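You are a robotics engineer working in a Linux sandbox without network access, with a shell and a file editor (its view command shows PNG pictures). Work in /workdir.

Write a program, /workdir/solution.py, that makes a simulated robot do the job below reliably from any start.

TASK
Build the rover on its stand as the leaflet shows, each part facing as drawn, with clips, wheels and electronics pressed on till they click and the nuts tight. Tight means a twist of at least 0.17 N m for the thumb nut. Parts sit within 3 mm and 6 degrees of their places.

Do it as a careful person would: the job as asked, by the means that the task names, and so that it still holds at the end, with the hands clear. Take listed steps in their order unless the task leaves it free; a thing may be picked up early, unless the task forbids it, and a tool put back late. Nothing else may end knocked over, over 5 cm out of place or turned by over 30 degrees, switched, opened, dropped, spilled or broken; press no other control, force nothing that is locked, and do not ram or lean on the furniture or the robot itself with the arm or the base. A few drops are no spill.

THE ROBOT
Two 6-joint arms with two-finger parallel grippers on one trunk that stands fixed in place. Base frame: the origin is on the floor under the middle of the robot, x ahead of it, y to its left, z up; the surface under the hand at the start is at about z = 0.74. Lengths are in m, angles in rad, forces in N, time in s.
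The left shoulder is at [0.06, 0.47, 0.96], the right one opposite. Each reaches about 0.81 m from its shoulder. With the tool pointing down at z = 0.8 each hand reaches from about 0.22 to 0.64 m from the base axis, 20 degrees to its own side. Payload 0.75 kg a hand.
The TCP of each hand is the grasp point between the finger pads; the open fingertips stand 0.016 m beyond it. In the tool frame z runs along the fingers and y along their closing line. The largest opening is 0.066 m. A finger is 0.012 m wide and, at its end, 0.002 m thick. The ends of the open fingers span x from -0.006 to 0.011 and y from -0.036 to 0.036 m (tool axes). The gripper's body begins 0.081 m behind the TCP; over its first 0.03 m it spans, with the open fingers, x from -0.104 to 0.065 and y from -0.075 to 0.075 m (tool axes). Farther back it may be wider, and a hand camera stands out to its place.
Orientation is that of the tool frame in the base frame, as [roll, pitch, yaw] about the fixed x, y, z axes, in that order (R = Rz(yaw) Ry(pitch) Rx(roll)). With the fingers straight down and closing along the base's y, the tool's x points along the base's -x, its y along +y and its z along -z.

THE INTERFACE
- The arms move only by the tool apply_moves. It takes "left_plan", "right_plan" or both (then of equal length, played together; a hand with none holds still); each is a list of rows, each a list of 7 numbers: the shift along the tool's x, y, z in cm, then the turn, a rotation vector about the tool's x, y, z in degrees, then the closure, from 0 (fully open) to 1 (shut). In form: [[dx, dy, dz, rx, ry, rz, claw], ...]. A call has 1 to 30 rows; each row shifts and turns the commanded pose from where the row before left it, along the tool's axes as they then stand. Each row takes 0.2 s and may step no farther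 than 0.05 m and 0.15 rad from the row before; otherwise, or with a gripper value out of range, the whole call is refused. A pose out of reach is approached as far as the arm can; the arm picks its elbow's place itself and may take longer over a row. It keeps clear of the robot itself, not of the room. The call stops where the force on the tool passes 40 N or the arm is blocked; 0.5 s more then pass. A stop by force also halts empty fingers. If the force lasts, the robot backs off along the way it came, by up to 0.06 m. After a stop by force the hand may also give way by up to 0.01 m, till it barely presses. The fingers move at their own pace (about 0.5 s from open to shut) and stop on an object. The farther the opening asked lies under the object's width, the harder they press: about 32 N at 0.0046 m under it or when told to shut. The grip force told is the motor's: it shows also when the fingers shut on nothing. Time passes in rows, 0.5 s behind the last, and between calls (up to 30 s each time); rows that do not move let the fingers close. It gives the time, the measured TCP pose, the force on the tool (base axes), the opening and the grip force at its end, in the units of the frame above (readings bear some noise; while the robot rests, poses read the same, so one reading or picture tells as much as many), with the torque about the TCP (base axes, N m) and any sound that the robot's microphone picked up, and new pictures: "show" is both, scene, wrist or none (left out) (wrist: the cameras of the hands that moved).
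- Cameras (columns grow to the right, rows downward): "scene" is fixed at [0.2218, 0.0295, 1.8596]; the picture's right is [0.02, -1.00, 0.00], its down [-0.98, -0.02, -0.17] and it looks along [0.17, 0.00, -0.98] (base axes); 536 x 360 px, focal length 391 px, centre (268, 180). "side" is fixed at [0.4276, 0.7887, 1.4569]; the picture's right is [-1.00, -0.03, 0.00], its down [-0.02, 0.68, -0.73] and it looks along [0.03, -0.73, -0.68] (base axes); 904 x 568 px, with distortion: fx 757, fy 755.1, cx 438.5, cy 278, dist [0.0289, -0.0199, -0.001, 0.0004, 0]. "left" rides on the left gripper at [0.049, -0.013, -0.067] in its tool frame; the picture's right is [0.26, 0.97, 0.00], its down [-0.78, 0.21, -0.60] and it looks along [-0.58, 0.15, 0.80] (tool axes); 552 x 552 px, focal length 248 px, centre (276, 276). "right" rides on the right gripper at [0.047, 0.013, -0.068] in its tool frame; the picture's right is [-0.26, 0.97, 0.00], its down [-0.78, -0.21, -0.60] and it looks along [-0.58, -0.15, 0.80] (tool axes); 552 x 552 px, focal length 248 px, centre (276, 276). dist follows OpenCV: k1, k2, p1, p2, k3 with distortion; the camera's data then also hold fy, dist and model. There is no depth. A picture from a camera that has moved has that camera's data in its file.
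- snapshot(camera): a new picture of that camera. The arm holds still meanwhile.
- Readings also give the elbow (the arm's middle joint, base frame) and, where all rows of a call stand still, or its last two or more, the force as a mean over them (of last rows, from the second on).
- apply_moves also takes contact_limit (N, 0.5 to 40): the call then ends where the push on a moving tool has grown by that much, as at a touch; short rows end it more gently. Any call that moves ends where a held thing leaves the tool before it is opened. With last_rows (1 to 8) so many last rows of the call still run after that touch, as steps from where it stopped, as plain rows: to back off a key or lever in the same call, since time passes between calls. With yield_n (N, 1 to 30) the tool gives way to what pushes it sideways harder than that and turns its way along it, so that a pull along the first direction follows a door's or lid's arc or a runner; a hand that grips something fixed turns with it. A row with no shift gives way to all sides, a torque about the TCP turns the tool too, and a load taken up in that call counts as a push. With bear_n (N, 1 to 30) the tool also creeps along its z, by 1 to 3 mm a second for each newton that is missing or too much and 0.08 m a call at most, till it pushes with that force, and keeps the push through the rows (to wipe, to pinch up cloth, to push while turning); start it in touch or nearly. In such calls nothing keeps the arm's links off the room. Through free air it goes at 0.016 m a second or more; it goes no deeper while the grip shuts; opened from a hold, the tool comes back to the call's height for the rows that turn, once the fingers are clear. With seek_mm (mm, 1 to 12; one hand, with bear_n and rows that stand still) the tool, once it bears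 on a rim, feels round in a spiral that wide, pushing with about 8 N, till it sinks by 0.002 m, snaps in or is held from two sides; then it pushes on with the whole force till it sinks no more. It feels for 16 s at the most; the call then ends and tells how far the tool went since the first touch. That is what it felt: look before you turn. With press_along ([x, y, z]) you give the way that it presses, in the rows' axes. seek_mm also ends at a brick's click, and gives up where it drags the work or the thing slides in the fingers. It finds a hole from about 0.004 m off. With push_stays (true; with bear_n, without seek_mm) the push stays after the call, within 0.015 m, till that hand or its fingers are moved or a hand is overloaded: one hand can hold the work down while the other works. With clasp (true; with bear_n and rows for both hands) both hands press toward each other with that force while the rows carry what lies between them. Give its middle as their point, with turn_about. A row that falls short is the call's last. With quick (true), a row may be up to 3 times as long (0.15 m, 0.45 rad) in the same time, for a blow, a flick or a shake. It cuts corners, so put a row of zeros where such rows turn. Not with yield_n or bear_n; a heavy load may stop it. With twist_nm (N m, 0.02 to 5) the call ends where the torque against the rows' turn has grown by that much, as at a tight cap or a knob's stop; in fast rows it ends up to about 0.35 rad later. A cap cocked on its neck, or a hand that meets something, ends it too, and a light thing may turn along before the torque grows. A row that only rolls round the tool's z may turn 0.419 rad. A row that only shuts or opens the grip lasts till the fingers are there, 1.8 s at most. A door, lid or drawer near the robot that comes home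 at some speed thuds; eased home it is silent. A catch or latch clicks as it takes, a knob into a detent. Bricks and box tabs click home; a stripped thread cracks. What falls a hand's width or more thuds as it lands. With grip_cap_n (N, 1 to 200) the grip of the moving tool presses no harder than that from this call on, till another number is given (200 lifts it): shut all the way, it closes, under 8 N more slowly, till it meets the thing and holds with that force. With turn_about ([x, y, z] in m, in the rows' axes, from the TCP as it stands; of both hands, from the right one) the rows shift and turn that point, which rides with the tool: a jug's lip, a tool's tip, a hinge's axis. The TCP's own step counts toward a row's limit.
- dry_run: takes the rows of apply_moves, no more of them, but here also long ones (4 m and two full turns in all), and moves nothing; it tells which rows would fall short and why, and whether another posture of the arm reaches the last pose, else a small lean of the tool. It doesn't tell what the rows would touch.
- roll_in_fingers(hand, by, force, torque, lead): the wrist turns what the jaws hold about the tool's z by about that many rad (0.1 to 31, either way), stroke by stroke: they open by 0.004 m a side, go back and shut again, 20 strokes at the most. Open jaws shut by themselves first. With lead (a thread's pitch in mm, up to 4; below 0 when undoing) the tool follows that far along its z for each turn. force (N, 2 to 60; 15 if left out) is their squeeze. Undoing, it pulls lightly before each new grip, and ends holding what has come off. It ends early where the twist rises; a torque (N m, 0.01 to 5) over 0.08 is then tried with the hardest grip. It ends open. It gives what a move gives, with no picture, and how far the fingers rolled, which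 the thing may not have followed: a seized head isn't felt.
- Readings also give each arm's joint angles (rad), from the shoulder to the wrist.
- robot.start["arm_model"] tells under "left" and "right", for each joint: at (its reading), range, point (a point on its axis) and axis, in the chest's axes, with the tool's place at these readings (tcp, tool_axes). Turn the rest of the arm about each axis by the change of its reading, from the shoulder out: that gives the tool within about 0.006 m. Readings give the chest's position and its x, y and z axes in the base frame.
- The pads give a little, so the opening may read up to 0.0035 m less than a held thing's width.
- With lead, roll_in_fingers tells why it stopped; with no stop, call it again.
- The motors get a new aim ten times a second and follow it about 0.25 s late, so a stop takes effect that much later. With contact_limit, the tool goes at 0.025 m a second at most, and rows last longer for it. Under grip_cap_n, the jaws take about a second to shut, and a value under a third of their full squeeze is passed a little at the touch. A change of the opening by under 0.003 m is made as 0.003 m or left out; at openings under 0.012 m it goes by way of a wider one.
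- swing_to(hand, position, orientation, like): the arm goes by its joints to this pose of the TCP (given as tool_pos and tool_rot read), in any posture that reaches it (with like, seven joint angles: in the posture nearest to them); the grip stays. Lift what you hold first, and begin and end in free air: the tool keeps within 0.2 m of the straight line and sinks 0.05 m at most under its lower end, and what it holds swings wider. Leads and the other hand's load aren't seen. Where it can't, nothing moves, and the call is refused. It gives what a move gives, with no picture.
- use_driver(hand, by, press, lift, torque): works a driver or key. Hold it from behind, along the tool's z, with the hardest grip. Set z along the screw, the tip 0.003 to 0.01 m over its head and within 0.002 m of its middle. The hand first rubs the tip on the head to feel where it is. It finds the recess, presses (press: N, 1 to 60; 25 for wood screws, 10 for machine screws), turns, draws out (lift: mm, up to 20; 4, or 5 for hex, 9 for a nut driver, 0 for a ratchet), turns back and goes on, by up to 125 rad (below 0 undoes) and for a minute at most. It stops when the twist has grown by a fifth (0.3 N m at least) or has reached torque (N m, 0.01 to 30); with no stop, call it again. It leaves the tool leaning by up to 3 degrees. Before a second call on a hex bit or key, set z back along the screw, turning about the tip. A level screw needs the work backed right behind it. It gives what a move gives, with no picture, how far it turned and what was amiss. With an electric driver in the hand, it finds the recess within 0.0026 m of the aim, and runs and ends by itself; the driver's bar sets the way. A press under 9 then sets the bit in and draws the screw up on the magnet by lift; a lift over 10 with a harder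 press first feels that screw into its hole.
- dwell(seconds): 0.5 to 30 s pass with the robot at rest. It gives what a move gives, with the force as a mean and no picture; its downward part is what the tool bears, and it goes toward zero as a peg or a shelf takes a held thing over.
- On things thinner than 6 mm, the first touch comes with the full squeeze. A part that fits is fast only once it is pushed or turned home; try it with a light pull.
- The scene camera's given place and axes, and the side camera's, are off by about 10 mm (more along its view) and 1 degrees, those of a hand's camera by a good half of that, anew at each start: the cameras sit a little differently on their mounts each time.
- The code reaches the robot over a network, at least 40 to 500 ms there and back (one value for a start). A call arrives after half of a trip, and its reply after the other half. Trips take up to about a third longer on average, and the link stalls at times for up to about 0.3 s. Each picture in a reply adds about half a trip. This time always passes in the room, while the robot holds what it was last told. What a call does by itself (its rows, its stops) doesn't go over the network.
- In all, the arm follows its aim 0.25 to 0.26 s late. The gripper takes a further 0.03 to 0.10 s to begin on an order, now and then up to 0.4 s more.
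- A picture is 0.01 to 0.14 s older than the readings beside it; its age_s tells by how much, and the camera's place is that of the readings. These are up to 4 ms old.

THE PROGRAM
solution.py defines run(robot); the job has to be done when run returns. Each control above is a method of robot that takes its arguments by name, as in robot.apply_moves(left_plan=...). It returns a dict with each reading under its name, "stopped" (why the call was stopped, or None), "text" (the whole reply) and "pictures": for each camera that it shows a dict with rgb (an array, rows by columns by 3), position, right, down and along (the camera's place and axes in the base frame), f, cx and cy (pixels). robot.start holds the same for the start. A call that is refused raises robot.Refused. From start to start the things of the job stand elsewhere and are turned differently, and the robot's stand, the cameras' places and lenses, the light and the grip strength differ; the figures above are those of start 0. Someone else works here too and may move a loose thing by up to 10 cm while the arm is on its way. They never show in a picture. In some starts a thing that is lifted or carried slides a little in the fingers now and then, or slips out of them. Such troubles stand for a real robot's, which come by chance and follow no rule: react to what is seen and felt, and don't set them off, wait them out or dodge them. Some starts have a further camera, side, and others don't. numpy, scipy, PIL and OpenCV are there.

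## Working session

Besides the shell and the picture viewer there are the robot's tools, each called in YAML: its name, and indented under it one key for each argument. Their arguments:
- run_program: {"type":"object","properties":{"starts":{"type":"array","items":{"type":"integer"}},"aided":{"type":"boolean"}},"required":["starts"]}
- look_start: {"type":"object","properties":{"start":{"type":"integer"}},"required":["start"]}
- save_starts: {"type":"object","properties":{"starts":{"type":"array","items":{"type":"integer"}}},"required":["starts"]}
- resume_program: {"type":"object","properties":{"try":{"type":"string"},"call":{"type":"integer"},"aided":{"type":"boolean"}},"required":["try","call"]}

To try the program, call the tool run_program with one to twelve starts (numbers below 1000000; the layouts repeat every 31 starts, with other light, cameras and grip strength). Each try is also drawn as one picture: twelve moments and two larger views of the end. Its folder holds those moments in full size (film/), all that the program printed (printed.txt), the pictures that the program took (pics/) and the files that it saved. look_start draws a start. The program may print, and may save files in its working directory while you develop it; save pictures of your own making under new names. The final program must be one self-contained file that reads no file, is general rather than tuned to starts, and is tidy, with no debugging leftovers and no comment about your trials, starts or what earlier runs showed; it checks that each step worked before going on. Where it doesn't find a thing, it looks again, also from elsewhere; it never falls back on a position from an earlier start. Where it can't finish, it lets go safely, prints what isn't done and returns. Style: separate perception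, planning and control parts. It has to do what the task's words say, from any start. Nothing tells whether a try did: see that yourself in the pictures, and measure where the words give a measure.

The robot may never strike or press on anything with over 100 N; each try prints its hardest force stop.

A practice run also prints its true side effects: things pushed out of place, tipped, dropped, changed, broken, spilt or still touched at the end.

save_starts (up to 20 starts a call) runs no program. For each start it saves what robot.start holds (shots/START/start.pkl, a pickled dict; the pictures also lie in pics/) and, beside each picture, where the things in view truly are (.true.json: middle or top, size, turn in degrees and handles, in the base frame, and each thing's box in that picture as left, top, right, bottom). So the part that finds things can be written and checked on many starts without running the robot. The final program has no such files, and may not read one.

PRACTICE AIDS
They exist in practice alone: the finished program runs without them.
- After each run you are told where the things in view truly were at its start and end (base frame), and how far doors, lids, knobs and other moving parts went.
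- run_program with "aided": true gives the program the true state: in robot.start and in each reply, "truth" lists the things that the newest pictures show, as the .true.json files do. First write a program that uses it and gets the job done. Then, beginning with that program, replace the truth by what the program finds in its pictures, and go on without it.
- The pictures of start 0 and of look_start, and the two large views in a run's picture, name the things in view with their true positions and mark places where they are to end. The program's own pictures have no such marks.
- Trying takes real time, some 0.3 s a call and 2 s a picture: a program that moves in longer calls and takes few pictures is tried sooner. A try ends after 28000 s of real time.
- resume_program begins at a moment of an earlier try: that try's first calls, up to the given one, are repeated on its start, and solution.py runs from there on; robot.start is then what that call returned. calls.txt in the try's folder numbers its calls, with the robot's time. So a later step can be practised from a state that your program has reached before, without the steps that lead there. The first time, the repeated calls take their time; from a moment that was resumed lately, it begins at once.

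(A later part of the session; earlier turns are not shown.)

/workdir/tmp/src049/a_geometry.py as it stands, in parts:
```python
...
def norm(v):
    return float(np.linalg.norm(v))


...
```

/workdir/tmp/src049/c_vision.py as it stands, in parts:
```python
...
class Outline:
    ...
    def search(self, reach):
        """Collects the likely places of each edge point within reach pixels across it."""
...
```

```bash
cd /workdir && cat > tmp/d32.py <<'E'
import re,glob,collections,sys
rows=collections.defaultdict(list);absn=[]
for run in sorted(sum([glob.glob('/workdir/runs/%s_*'%r) for r in sys.argv[1:]],[])):
    plan=None;n=0;miss=0;worst=0;at=0;blocked=[]
    for l in open(run+'/log.txt',errors='ignore'):
        m=re.match(r'\[(\d+) .*?\] (.*)',l)
        if not m: continue
        c,t=int(m[1]),m[2]
        if t.startswith('plan ') and '|' in t and n==0:
            name=re.match(r'plan ([a-z ]+?) [\d.]+',t)[1]
            v=t.split('|')[1:]
            last=v[-1].split();plan0=(name,last[1],int(last[last.index('tilt')+1]),last[0])
            plans=globals().setdefault('plans',{});plans[name]=plan0 if len(v)<=2 else plans.get(name,plan0)
        if t.startswith('load '): held=re.match(r'load ([a-z ]+?) [\d.]+',t)[1]
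        if t.startswith('probe'): n+=1
        if t.startswith('seated') or (t.startswith('TROUBLE') and n):
            rows[held].append((plans[held][1:],n,t.startswith('seated'),run[-3:],c));n=0
        if t.startswith('observe'):
            lo=re.search(r"\('chass', ([\d.]+)\)",t)
            if re.search(r'chass:0\.[4-9]',t.split('low')[0]): miss=0
            elif lo and float(lo[1])<0.2:
                miss+=1
                if miss>worst: worst,at=miss,c
    absn.append((run[-3:],worst,at))
for k,r in rows.items():
    print(k,len(r),'first try',sum(x[1]==1 and x[2] for x in r),'2nd',sum(x[1]==2 and x[2] for x in r))
    print('    ',[(x[3],x[4],x[0][0],x[0][1],x[1],'' if x[2] else 'X') for x in r if x[1]>2 or not x[2]])
    if k=='clip': print(collections.Counter((x[0][0],x[0][1]//10*10) for x in r))
print([a for a in absn if a[1]>1])
E
python3 tmp/d32.py 047 048 049 | cut -c1-900; grep -n "slack" src/*.py | cut -c1-160; sed -n 165,276p src/b_models.py
```

```text
chassis 35 first try 29 2nd 5
     [('478', 178, 'w58', 25, 3, '')]
battery 35 first try 25 2nd 6
     [('311', 213, 'w38', 5, 5, ''), ('427', 182, 'w38', 5, 6, ''), ('476', 223, 'w38', 15, 3, ''), ('484', 127, 'w38', 5, 5, '')]
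motor 71 first try 31 2nd 16
     [('311', 262, 'w19', 20, 6, ''), ('326', 179, 'w19', 0, 4, ''), ('327', 215, 'w19', 0, 3, ''), ('328', 206, 'w19', 10, 4, ''), ('330', 239, 'w19', 10, 6, ''), ('331', 227, 'w19', 5, 12, ''), ('334', 201, 'w19', 10, 7, ''), ('337', 226, 'w19', 0, 16, ''), ('337', 274, 'w19', 15, 6, ''), ('339', 236, 'w19', 10, 6, ''), ('339', 346, 'w19', 10, 16, ''), ('410', 223, 'w19', 15, 11, ''), ('418', 173, 'w19', 5, 8, ''), ('425', 217, 'w19', 0, 8, ''), ('432', 202, 'w19', 10, 5, ''), ('433', 243, 'w19', 5, 6, ''), ('468', 260, 'w19', 10, 5, ''), ('469', 189, 'w19', 10, 7, ''), ('469', 225, 'w19', 0, 4, ''), ('471', 178, 'w19', 5, 5, ''), ('471', 210, 'w19', 10, 3, ''), ('473', 188, 'w19', 0, 7, ''), ('476', 300, 'w19', 10, 7, ''), ('484', 176, 'w19', 10, 5, '')]
clip 70 first try 57 2nd 9
     [('470', 229, 'w27', 45, 3, ''), ('475', 285, 'w27', 45, 18, 'X'), ('475', 332, 'w15', 10, 2, 'X'), ('475', 492, 'w27', 15, 18, 'X')]
Counter({('w27', 40): 60, ('w27', 0): 5, ('w27', 10): 3, ('w27', 20): 1, ('w15', 10): 1})
wheel 68 first try 68 2nd 0
     []
spacer 138 first try 112 2nd 18
     [('311', 667, 'w12', 25, 18, 'X'), ('421', 421, 'w12', 10, 1, 'X'), ('421', 454, 'w12', 10, 1, 'X'), ('467', 411, 'w12', 40, 1, 'X'), ('467', 447, 'w12', 40, 1, 'X'), ('467', 516, 'w12', 40, 6, 'X'), ('467', 564, 'w12', 40, 3, ''), ('484', 340, 'w12', 35, 3, '')]
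upper deck 33 first try 9 2nd 10
     [('311', 740, 'w10', 20, 3, ''), ('317', 502, 'w44', 20, 6, ''), ('330', 537, 'w44', 25, 6, ''), ('331', 513, 'w10', 45, 2, 'X'), ('410', 529, 'w44', 20, 3, ''), ('417', 540, 'w44', 6, 7, ''), ('423', 492, 'w44', 25, 3, ''), ('432', 508, 'w44', 20, 5, ''), ('467', 684, 'w44', 20, 7, ''), ('468', 540, 'w44', 20, 5, ''), ('469', 486, 'w44', 5, 3, ''), ('473', 567, 'w44', 5, 17, ''), ('474', 411, 'w44', 30, 3, ''), ('478', 542, 'w44', 5, 6, '')]
thumb nut 126 first try 101 2nd 18
     [('328', 893, 'w24', 15, 3, ''), ('467', 1257, 'w24', 5, 3, 'X'), ('467', 1279, 'w24', 26, 3, ''), ('468', 792, 'w24', 40, 6, ''), ('468', 1065, 'w24', 10, 4, ''), ('475', 977, 'w24', 20, 4, ''), ('475', 1329, 'w24', 5, 3, '')]
board 32 first try 24 2nd 4
     [('311', 1577, 'w53', 20, 5, ''), ('328', 1047, 'w53', 25, 5, ''), ('417', 1188, 'w53', 4, 6, 'X'), ('476', 1227, 'w53', 25, 4, '')]
beacon 31 first try 21 2nd 8
     [('327', 1354, 'w21', 60, 3, ''), ('433', 1118, 'w21', 45, 4, '')]
sensor 32 first try 24 2nd 3
     [('328', 1117, 'w42', 50, 3, ''), ('410', 1324, 'w42', 50, 3, ''), ('417', 1293, 'w42', 44, 4, 'X'), ('468', 1378, 'w42', 50, 3, ''), ('469', 1121, 'w42', 60, 4, '')]
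[('336', 2, 910), ('410', 2, 981), ('417', 2, 1046), ('431', 2, 990), ('467', 6, 958), ('471', 49, 526), ('474', 4, 457), ('475', 3, 973), ('477', 19, 222), ('478', 7, 1052)]
src/b_models.py:245:    fix: how it is made fast: "drop", "click", "squeeze" or "screw"; slack: how far short it may be before that.
src/b_models.py:249:    def __init__(self, kind, host, T, depth, tips, fix="drop", slack=2.5, way=-EZ, lean=0, rim=None):
src/b_models.py:251:        self.tips, self.fix, self.slack, self.rim = np.array(tips, float), fix, slack, rim or depth
src/b_models.py:265:        [Seat(SPACER, CHASSIS, pose((*at, 21)), 62.2, [(0, 0, -21)], slack=20) for at in POSTS],
src/c_vision.py:170:        slack = 0.7 + 2.5 * depth / picture.f
src/c_vision.py:171:        seen = own.any(0) & (distance > depth - slack).all(0) & (length > 0.2)
src/c_vision.py:173:        step = np.ptp(np.minimum(distance, 1e4), axis=0) > 2 * slack
src/c_vision.py:327:    def __init__(self, picture, middle, half, slack=1.2):
src/c_vision.py:340:            self.edges.append(cv2.GaussianBlur(edge, (0, 0), slack))
src/d_map.py:229:    def register(self, picture, reach=4, parts=None, slack=1.0):
src/d_map.py:234:        ties = [Tie(picture, 2 * slack, 0.4 * DEG * slack)] + [Tie(thing, slack, slack * DEG) for thing in stand_ins]
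src/i_handling.py:190:        end = seat.slack - 2 if seat.fix == "screw" else 1.5 if seat.fix == "squeeze" else 0
src/i_handling.py:197:        return short < seat.slack
src/i_handling.py:204:            if arm.clicked() or norm(apply(arm.tool(), PAD) - start) > seat.slack + 2:
        """A level pose turned to so many headings, or to one if that makes no difference."""
        upright = self.axle is not None and abs(T[2, :3] @ self.axle) > 0.9
        return [spin(2 * np.pi * k / count * EZ) @ T for k in range(1 if upright else count)]

    def stances(self, tumbled=False):
        """The poses, over the base's origin, in which it is usually found; or the odd and propped ones after a fall."""
        count, levels = int(np.clip(self.shape.radius * 0.7, 18, 60)), self.perches[:1] + self.usual_rests
        if tumbled:
            props = [spin(min(0.48, 22 / self.shape.radius) * k * axis, TABLE_Z * EZ) for k in SIDES for axis in (EX, EY)]
            levels = self.rests[len(self.usual_rests):] + [self.grounded(prop @ rest) for prop in props for rest in self.rests[:3]]
        return [T for level in levels for T in self.headings(level, count)]

    def nearest(self, T, wanted):
        """Of all poses that look just like T, the one turned most like another."""
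        poses = [T @ flip for flip in self.flips]
        if self.axle is not None:
            poses = [pose(P[:3, 3], turn_onto(wanted[:3, :3] @ self.axle, P[:3, :3] @ self.axle) @ wanted[:3, :3])
                     for P in poses]
        return max(poses, key=lambda P: (P[:3, :3] * wanted[:3, :3]).sum())

    def settled(self, T, levels=None):
        """The pose nearest to T in which it lies on the table or a holder, or as in one of the given poses."""
        options = []
        for rest, flip in itertools.product(levels or self.rests + self.perches, self.flips):
            up = (rest @ flip)[2, :3]
            if self.axle is not None:
                lengthwise = up @ self.axle
                across = unit(T[2, :3] - self.axle * (T[2, :3] @ self.axle) + 1e-9 * EY)
                up = lengthwise * self.axle + np.sqrt(max(0.0, 1 - lengthwise ** 2)) * across
            options.append((norm([rest[2, 3] - T[2, 3], *100 * (up - T[2, :3])]), rest[2, 3], up))
        _, height, up = min(options, key=lambda option: option[0])
        return pose([*T[:2, 3], height], turn_onto(T[:3, :3] @ up, EZ) @ T[:3, :3])


STAND = Kind("stand", stand_pieces())
LEAFLET = Kind("leaflet", leaflet_pieces(), downs=[], perches=[0])
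PEG_PLATE = Kind("peg plate", peg_plate_pieces(), [("wood", 2500, 12000, 8)], halves=[EZ])
DECK_REST = Kind("deck rest", deck_rest_pieces(), [("wood", 1200, 6000, 10)], halves=[EZ])
SOCKET_BLOCK = Kind("socket block", socket_block_pieces(), [("wood", 1200, 6000, 10)])
CHASSIS = Kind("chassis", chassis_pieces(), [("blue", 4000, 35000, 25)], perches=[23.7], cradle=((-45, 45), (-55, 75), (0, 18)),
               pinches=[((0, 2, 5), EX, 57.6, 0), ((0, 2, 6.6), EX, 57.6, 0.5)])
DECK = Kind("upper deck", deck_pieces(), [("black", 200, 3000, 25)], perches=[16], cradle=((-45, 45), (-55, 55), (0, 11)),
            pinches=[((0, -8.5, 22), EY, 10, 0.3), ((0, -8.5, 19), EX, 44, 0)])
BATTERY = Kind("battery", battery_pieces(), [("green", 300, 5500, 15)], halves=[EZ], tumbles=[EZ, EY, EX],
               pinches=[((0, 0, 11), EY, 38, 0), ((0, 0, 10.3), EZ, 20.6, 2)]
               + [((x, 0, 15), EY, 38, 0.03 * abs(x)) for x in (-20, -10, 10, 20)])
MOTOR = Kind("motor", motor_pieces(), [("yellow", 400, 4000, 14)], [-EZ, EZ, -EX],
             [((0, -4, z), EX, 19.2, 0) for z in (-3, 3)] + [((0, -4, 0), EZ, 22, 0.2)], tumbles=[EY])
CLIP = Kind("clip", clip_pieces(), [("red", 120, 2000, 9)], [EY, -EZ, EX], halves=[EZ],
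            pinches=[((0, 0, 3), EX, 26.6, 0), ((0, 0, 14), EX, 12, 0.4), ((0, 0, 11), EY, 15.2, 0.2)]
            + [((0, 2 * k, 11.2), EZ, 13.6, 1.5) for k in SIDES] + [((13.5 * k, 0, -4.6), EZ, 26, 2) for k in SIDES])
WHEEL = Kind("wheel", wheel_pieces(), [("black", 650, 8500, 38), ("yellow", 1200, 2800, 28)], tumbles=[EX, -EX],
             pinches=[((0, 0, 20), EX, 26, 0), ((0, 0, 26), EX, 26, 0.2), ((0, 0, -7), EY, 63, 2)],
             axle=EX, perches=[36], cradle=((-21, 21), (-30, 30), (0, 11)))
SPACER = Kind("spacer", spacer_pieces(), [("hole", 3, 70, 42), ("hole", 3, 70, 50), ("metal", 200, 1000, 7)], [-EZ, EX],
              [((0, 0, 12), EX, 12, 0), ((0, 0, 17), EX, 12, 0.5), ((0, 0, 0), EX, 12, 0.3), ((0, 2.4, 11), EX, 12, 0.6)],
              axle=EZ, halves=[EX], perches=[29, 24.7])
NUT = Kind("thumb nut", nut_pieces(), [("hole", 3, 60, 13), ("brass", 100, 1150, 9)], [-EZ, EZ],
           [((0, 0, 8.5), EX, 24, 0), ((0, 0, 10.3), EX, 24, 0.6), ((0, 0, 4.6), EX, 24, 1.5)], axle=EZ, tumbles=[EX])
BOARD = Kind("board", board_pieces(), [("green", 500, 7000, 3)], tumbles=[EZ, EY],
             pinches=[((0, 0, 7), EX, 53.3, 0), ((0, 0, 8.6), EX, 53.3, 0.3), ((0, 27, 8), EX, 14.2, 2), ((0, 0, 2), EX, 53.3, 2)]
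             + [((0, 14 * k, 8.3), EX, 53.3, 0.7) for k in SIDES] + [((24 * k, 0, 7.5), EY, 44, 2.5) for k in SIDES])
SENSOR = Kind("sensor", sensor_pieces(), [("blue", 100, 3000, 12)], [-EY, EY, (0, -0.4, 1)],
              [((0, -6, 15.5), EX, 41.6, 0), ((0, -2.5, 15.5), EX, 45, 0.3)]
              + [((17 * k, -2, 15.5), EZ, 21, 2) for k in SIDES], leans={1: -25 * DEG * EX})
BEACON = Kind("beacon", beacon_pieces(), [("orange", 110, 1500, 12)], [EX, EZ], [((0, 0, 11), EX, 20.8, 0)], axle=EZ)
SPOT = Kind("spot", [(rod(1, (-1, 1)), "other")], pinches=[((0, 0, 0), EX, width, width / 50) for width in (25, 38, 55)], axle=EZ)

WHEEL_AND_MOTOR = tuple(((-11.5, 0, z), (np.cos(slant), 0, -np.sin(slant)), 55, cost)
                        for z, slant, cost in ((3, 0, 0), (5, 0, 0.3), (8, 0, 1), (8, 8 * DEG, 1.4)))
HOLDERS = [PEG_PLATE, SOCKET_BLOCK, DECK_REST]
KIT = {CHASSIS: 1, DECK: 1, WHEEL: 2, BATTERY: 1, MOTOR: 2, BOARD: 1, CLIP: 2, BEACON: 1, SENSOR: 1, NUT: 4, SPACER: 4}


class Seat:
    """A part's place on the rover.

    host: the kind that carries it; T: its pose in the host's frame; way: the direction in which it goes on.
    depth: how far it goes from the first touch; rim: the same from the last edge that can hold it up.
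    tips: its points that touch first.
    fix: how it is made fast: "drop", "click", "squeeze" or "screw"; slack: how far short it may be before that.
    lean: the sideways share of a push that keeps the rover from tipping over the stand's edge.
    """

    def __init__(self, kind, host, T, depth, tips, fix="drop", slack=2.5, way=-EZ, lean=0, rim=None):
        self.kind, self.host, self.T, self.depth, self.way, self.lean = kind, host, T, depth, way, lean
        self.tips, self.fix, self.slack, self.rim = np.array(tips, float), fix, slack, rim or depth


def assembly_steps():
    """The leaflet's steps, each a list of seats."""
    return [
        [Seat(CHASSIS, STAND, pose((0, 0, STAND_HEIGHT + PLATE)), 13, [(0, 2.5, -PLATE), (0, 62.5, -PLATE)])],
        [Seat(BATTERY, CHASSIS, pose((0, -37.5, 0)), 8.8, box((-33, 33), (-17, 17), (0,)))],
        [Seat(MOTOR, CHASSIS, pose((39.05 * k, 26, 11), rot((k - 1) * np.pi / 2 * EY)), 10.7,
              [(0, -35, -11 * k), (0, 34.5, -11 * k)], rim=7.8) for k in SIDES],
        [Seat(CLIP, CHASSIS, pose((39.05 * k, 22.45, 17.6)), 22, box((-11, 11), (0,), (-17.6,)), "click", 4,
              lean=-0.3 * k * EX) for k in SIDES],
        [Seat(WHEEL, CHASSIS, pose((67.3 * k, 49.6, 11), rot((k - 1) * np.pi / 2 * EZ)), 11.9, [(-13, 0, 0)],
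              "squeeze", 5, -k * EX) for k in SIDES],
        [Seat(SPACER, CHASSIS, pose((*at, 21)), 62.2, [(0, 0, -21)], slack=20) for at in POSTS],
        [Seat(DECK, CHASSIS, pose((0, 0, 46)), 20.2, [(*at, -PLATE) for at in POSTS])],
        [Seat(NUT, CHASSIS, pose((*at, 46)), 16.2, [(0, 0, 0)], "screw", 6) for at in POSTS],
        [Seat(BOARD, DECK, pose((0, 44.5, 4.8)), 6.1, box((-21, 21), (-28, 28), (0,)), "click", 4)],
        [Seat(BEACON, DECK, pose((0, -37.5, 8.4)), 8, [(0, 0, -8)], "click", 5.5)],
        [Seat(SENSOR, DECK, pose((0, -69.4, 9.8)), 8, box((-6, 6), (0,), (-8,)), "click", 4.5, lean=0.42 * EY)]]


def rover_shadow(wheels, margin=0):
    """The space under and around the rover, in the stand's frame, with or without that of its wheels."""
    spans = [(53 + margin, -84 - margin, 110)] + [(100 + margin, 15 - margin, 90)] * wheels
    return Shape([(box((-side, side), (front, 84 + margin), (0, top)), "other") for side, front, top in spans], 8)
```

```bash
cd /workdir && for r in "048_start421 412 422" "049_start467 402 412"; do set -- $r; grep -aE "\] (load|SLIP|probe|advance|before|TROUBLE|LOAD|settle|plan)" runs/$1/log.txt | awk -v a=$2 -v b=$3 '{n=substr($1,2)+0; if(n>=a&&n<=b) print}' | sed -E 's/ [0-9]+s cpu[0-9]+\]/]/; s/  +/ /g; s/free.*\] / free /' | cut -c1-150; echo; done; rm -f tmp/a.png; python3 - <<'E'
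import subprocess,cv2,numpy as np,os
ims=[]
for r,cs in (('048:421',None),('049:467',None)):
    d='/workdir/runs/%s_start%s/looks'%tuple(r.split(':'))
    top=421 if '421' in r else 411
    cs=[c for c in sorted(int(f[:-4]) for f in os.listdir(d)) if c<=top][-5:-1]
    subprocess.run(['python3','/workdir/tmp/lk.py',r,','.join(map(str,cs)),'(186,130,366,310,1.8,4)'])
    ims.append(cv2.imread('/workdir/tmp/a.png'))
cv2.imwrite('/workdir/tmp/a.png',np.vstack(ims))
E
```

```text
[412] load spacer 0.61 [ 0.02 -0.05 0.01 0.04 0.02 0.01]  free 0.62
[412] probe [-0. -0. 0.] 0.0 [ -0.48 -0.33 -57.21] [57.21] [ 0.04 -0.11 3.25]
[413] load spacer 0.69 [ 0. -0.07 0.01 0.06 0. 0.01]  free 0.69
[413] advance [ -0.68 -0.21 -48.05] [48.05] [ 0.87 -1.92 3.96]
[414] load spacer 0.7 [ 0.29 -0.23 0.12 0.19 0.25 0.04]  free 0.74
[414] advance [ -0.74 0.12 -38.33] [38.33] [ 0.01 -0.58 3.93]
[415] load spacer 0.71 [ 0.28 -0.23 0.11 0.18 0.24 0.04]  free 0.74
[415] advance [ -0.74 -0.11 -28.87] [28.87] [ 0.46 -1.25 4.3 ]
[416] load spacer 0.63 [ 0.24 -0.23 0.1 0.18 0.21 0.04]  free 0.68
[416] advance [ -0.65 -0.52 -19.97] [19.98] [ 0.83 -1.49 3.6 ]
[417] load spacer 0.49 [ 0.2 -0.21 0.09 0.17 0.18 0.03]  free 0.5
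[417] advance [ -0.65 -0.01 -10.95] [10.95] [ 0.26 -1.29 3.77]
[418] load spacer 0.14 [ 0.08 -0.09 0.03 0.07 0.07 0.01]  free 0.29
[418] LOAD UNSEEN
[418] advance [-0.73 0.29 -2.25] [2.25] [ 0.19 -1.58 3.83]
[419] load spacer 0.1 [ 0.07 -0.07 0.03 0.06 0.06 0.01]  free 0.3
[419] LOAD UNSEEN
[421] TROUBLE the spacer has slipped

[402] load spacer 0.69 [ 0.04 0.09 0.02 -0.01 0.01 0.01]  free 0.67
[402] probe [-0. -0. 0.] 0.0 [ -0.02 -0.59 -54.18] [54.18] [ 19.51 -16.46 -2.73]
[403] load spacer 0.61 [ 0.03 0.05 0.03 -0.02 0.01 0.02]  free 0.61
[403] advance [ -0. -0.31 -41.34] [41.34] [ 3.26 -3.31 3.37]
[404] load spacer 0.6 [ 0.02 0.05 0.03 -0. 0. 0. ]  free 0.59
[404] advance [ 0.38 -0.07 -32.47] [32.47] [ 1.03 -1.38 4.14]
[405] load spacer 0.66 [-0.01 0.04 0.01 -0.04 -0. 0.03]  free 0.66
[405] advance [ 0.47 -0.13 -22.65] [22.65] [-0.84 0.87 3.73]
[406] load spacer 0.66 [-0. 0.05 0. -0.02 0. 0.02]  free 0.67
[406] advance [ 0.56 -0.34 -13.43] [13.43] [-7.12 6.64 3.66]
[407] load spacer 0.49 [ 0.01 0.05 -0. -0.01 0. 0.01]  free 0.49
[407] advance [ 0.49 -0.08 -4.2 ] [4.2] [ 0.83 -0.18 3.56]
[408] load spacer 0.0 [ 0. -0. 0. -0. 0. -0.]  free 0.0
[408] LOAD UNSEEN
[408] advance [ 0.04 0.21 -1.13] [1.13] [ 1.3 -0.62 5.05]
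[409] load spacer 0.0 [-0. 0. 0. 0. 0. 0.]  free 0.0
[409] LOAD UNSEEN
[411] TROUBLE the spacer has slipped
```

View /workdir/tmp/a.png

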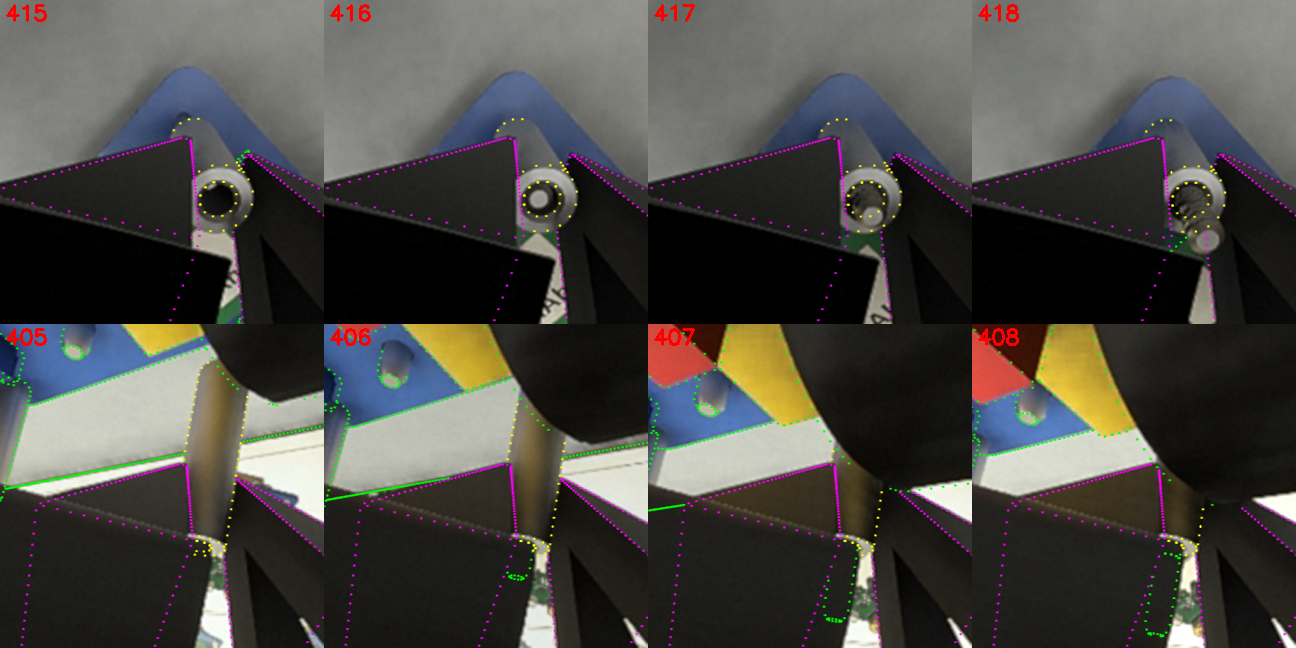

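```bash
cd /workdir && cat > tmp/d33.py <<'E'
import re,glob,sys,numpy as np
out=[]
for run in sorted(sum([glob.glob('/workdir/runs/%s_*'%r) for r in sys.argv[2:]],[])):
    held=None;cur=None
    for l in open(run+'/log.txt',errors='ignore'):
        m=re.match(r'\[(\d+) .*?\] (.*)',l)
        if not m: continue
        c,t=int(m[1]),m[2]
        if t.startswith('load '): held=re.match(r'load ([a-z ]+?) [\d.]+',t)[1]
        if held==sys.argv[1] and (t.startswith('probe') or t.startswith('advance')):
            b=[np.array(x.split(),float) for x in re.findall(r'\[([^\]]*)\]',t)]
            if t.startswith('probe'): cur=[run[-3:],c,[]];out.append(cur)
            cur[2].append((b[-2].max(),np.linalg.norm(b[-3][:2]),b[-1][2]))
a=np.array([o[2][0][0] for o in out]);print(np.histogram(a,np.arange(np.floor(a.min()),a.max()+1)))
n=0
for o in out:
    if len(o[2])>1 and (o[2][-1][0]>float(__import__('os').environ.get('END',3)) or max(x[1] for x in o[2])>2.5):
        n+=1
        if n<40: print(o[0],o[1],' '.join('%.0f/%.1f/%.0f'%x for x in o[2]))
print(n,len(out))
E
python3 tmp/d33.py spacer 047 048 049; END=4.5 python3 tmp/d33.py clip 047 048 049
```

```text
(array([ 6,  9, 25, 31, 39, 18, 12, 10, 18,  5,  1,  2,  6]), array([52., 53., 54., 55., 56., 57., 58., 59., 60., 61., 62., 63., 64.,
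       65.]))
311 556 53/2.7/3 43/2.4/4 32/2.3/5 21/4.6/5
311 571 59/2.2/4 50/3.3/3 42/4.4/3
311 579 59/2.3/4 50/3.2/3 42/4.5/3
311 617 59/2.6/3 51/2.3/4 41/3.7/3 36/5.2/5
311 626 58/2.5/4 49/3.2/4 39/4.4/4 33/7.4/3
311 635 57/2.0/4 47/3.1/4 38/6.3/4
311 643 59/2.3/5 51/3.3/5 39/6.5/3
311 651 58/3.3/3 48/5.2/2
317 419 57/1.2/4 48/2.2/4 37/3.2/4 27/3.1/4 18/3.2/6 9/3.2/5 0/3.3/5
317 442 57/0.3/3 47/1.4/4 38/2.8/4 28/2.5/3 19/2.5/4 9/2.4/4 0/2.3/6
327 426 60/0.7/3 50/0.7/3 44/2.8/7 34/1.4/2 27/1.6/4 20/1.6/5 9/0.7/4 1/1.1/4 0/0.9/3
327 453 54/0.6/2 43/2.6/3 32/3.1/4 20/3.1/5 8/3.4/5 -1/3.7/7
327 476 56/1.2/3 46/2.3/5 37/3.0/4 29/2.9/5 18/2.6/4 7/2.5/4 1/2.5/7
328 337 54/0.5/3 46/1.4/4 35/2.1/3 26/2.6/4 18/3.1/5 11/2.9/6 2/2.7/6 -2/3.4/8
336 461 57/0.4/3 46/0.2/3 37/0.9/4 26/0.6/3 16/1.5/4 7/3.3/6 -0/3.1/7
336 486 56/0.1/3 46/1.4/3 37/2.3/2 29/3.2/5 19/3.3/3 5/2.4/2 1/3.4/6
336 514 58/0.7/3 49/1.3/3 38/1.2/2 29/1.8/3 20/2.3/4 11/2.4/4 2/2.5/7 3/2.4/8
417 469 55/1.3/3 44/1.9/5 33/2.6/4 21/2.5/4 10/2.4/4 -0/2.3/7
421 447 54/1.8/3 42/1.7/4 29/2.1/3 18/2.1/4 5/2.3/4
423 375 57/0.7/4 47/1.7/4 36/2.0/4 28/2.6/4 19/2.6/4 11/2.7/4 0/2.1/4
425 424 59/1.6/4 49/1.7/3 44/3.8/7 36/2.9/3 26/2.9/3 17/3.0/5 7/2.2/3 1/2.5/5
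427 431 57/1.2/4 46/1.3/4 32/0.9/3 22/1.9/4 9/1.7/2 -0/2.6/6
427 453 56/0.7/5 46/1.6/5 35/1.3/4 25/1.3/5 14/1.3/4 4/2.2/5 0/2.7/7
432 355 60/2.6/6 47/1.8/4 35/1.8/4 24/2.5/5 12/2.2/4 -0/1.6/4
467 439 57/0.4/3 45/0.8/3 35/0.8/3 25/1.1/3 14/1.0/3 5/1.0/4
467 476 60/1.8/4 59/6.4/6
467 489 55/1.9/5 42/4.7/3
467 496 56/1.5/3 45/4.5/3
467 509 56/1.6/4 50/3.4/6 39/5.5/3
471 417 57/1.7/4 52/3.7/5 45/1.9/5 38/4.9/7
471 457 56/0.6/4 45/0.8/4 32/1.5/3 16/3.6/3 4/2.1/4 -3/1.6/3
471 514 58/0.1/4 48/1.2/3 39/2.0/4 31/2.1/3 22/2.2/3 13/3.5/4 3/2.3/3 -0/2.1/3
474 326 56/0.6/3 46/1.1/4 36/1.0/4 26/1.2/3 16/1.7/3 5/1.6/3 -0/2.6/8
476 506 59/1.3/4 51/1.6/3 46/3.3/7 38/3.1/4 28/2.4/4 20/2.7/4 13/2.7/4 6/2.5/4 1/2.5/5
478 455 57/2.2/4 48/2.9/4 38/2.9/5 29/2.7/4 20/2.5/5 10/2.3/4 1/2.3/6
35 182
(array([ 1,  0,  9, 27, 28, 13, 12,  5,  2,  1,  0,  1,  9,  5,  2,  0,  0,
        1]), array([11., 12., 13., 14., 15., 16., 17., 18., 19., 20., 21., 22., 23.,
       24., 25., 26., 27., 28., 29.]))
317 277 17/2.3/3 11/4.4/8 11/8.9/13
325 215 17/2.4/3 12/4.4/8 12/8.2/13
337 306 16/1.7/4 12/3.1/11 12/4.3/17
410 318 15/1.4/3 12/3.5/10 12/5.0/14
421 224 14/1.1/3 13/2.9/13
423 238 15/0.7/4 12/2.9/13 12/3.5/17
431 236 20/1.3/3 12/0.7/4 11/1.8/12
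470 208 14/1.6/4 12/4.5/12 12/6.8/14
470 216 15/0.6/3 10/1.6/13 10/1.9/17
475 172 18/0.9/4 14/3.4/9 14/5.2/14
475 252 19/1.0/5 7/0.8/3 6/1.3/14
475 266 16/2.1/3 14/3.7/10 14/4.7/14
475 274 16/1.4/4 14/4.2/12 14/5.1/15
475 362 19/1.8/9 7/1.1/2 6/2.0/13
475 370 15/1.2/3 7/1.1/6 6/1.7/11
475 378 15/1.4/3 7/0.9/5 6/1.1/10
475 386 16/2.3/1 13/1.4/12 7/0.4/4 6/0.5/8
475 401 16/1.6/3 13/2.4/11 6/1.8/8 6/2.0/13
475 410 17/1.6/3 7/1.7/4 6/2.0/12
475 418 16/1.9/3 7/1.5/5 6/1.6/11
475 426 15/1.5/4 6/1.3/6 6/1.6/11
475 434 19/0.7/4 7/1.5/2 6/1.9/11
475 442 14/2.7/3 13/1.3/16
475 449 15/3.1/2 13/2.1/15
475 456 18/1.4/5 12/2.1/7 6/2.1/8 6/2.0/11
475 471 17/1.8/3 7/1.9/3 6/2.4/11
475 479 17/4.4/3 13/8.0/7
475 486 18/2.8/4 10/2.3/5 6/2.3/9 6/2.3/10
28 116
```

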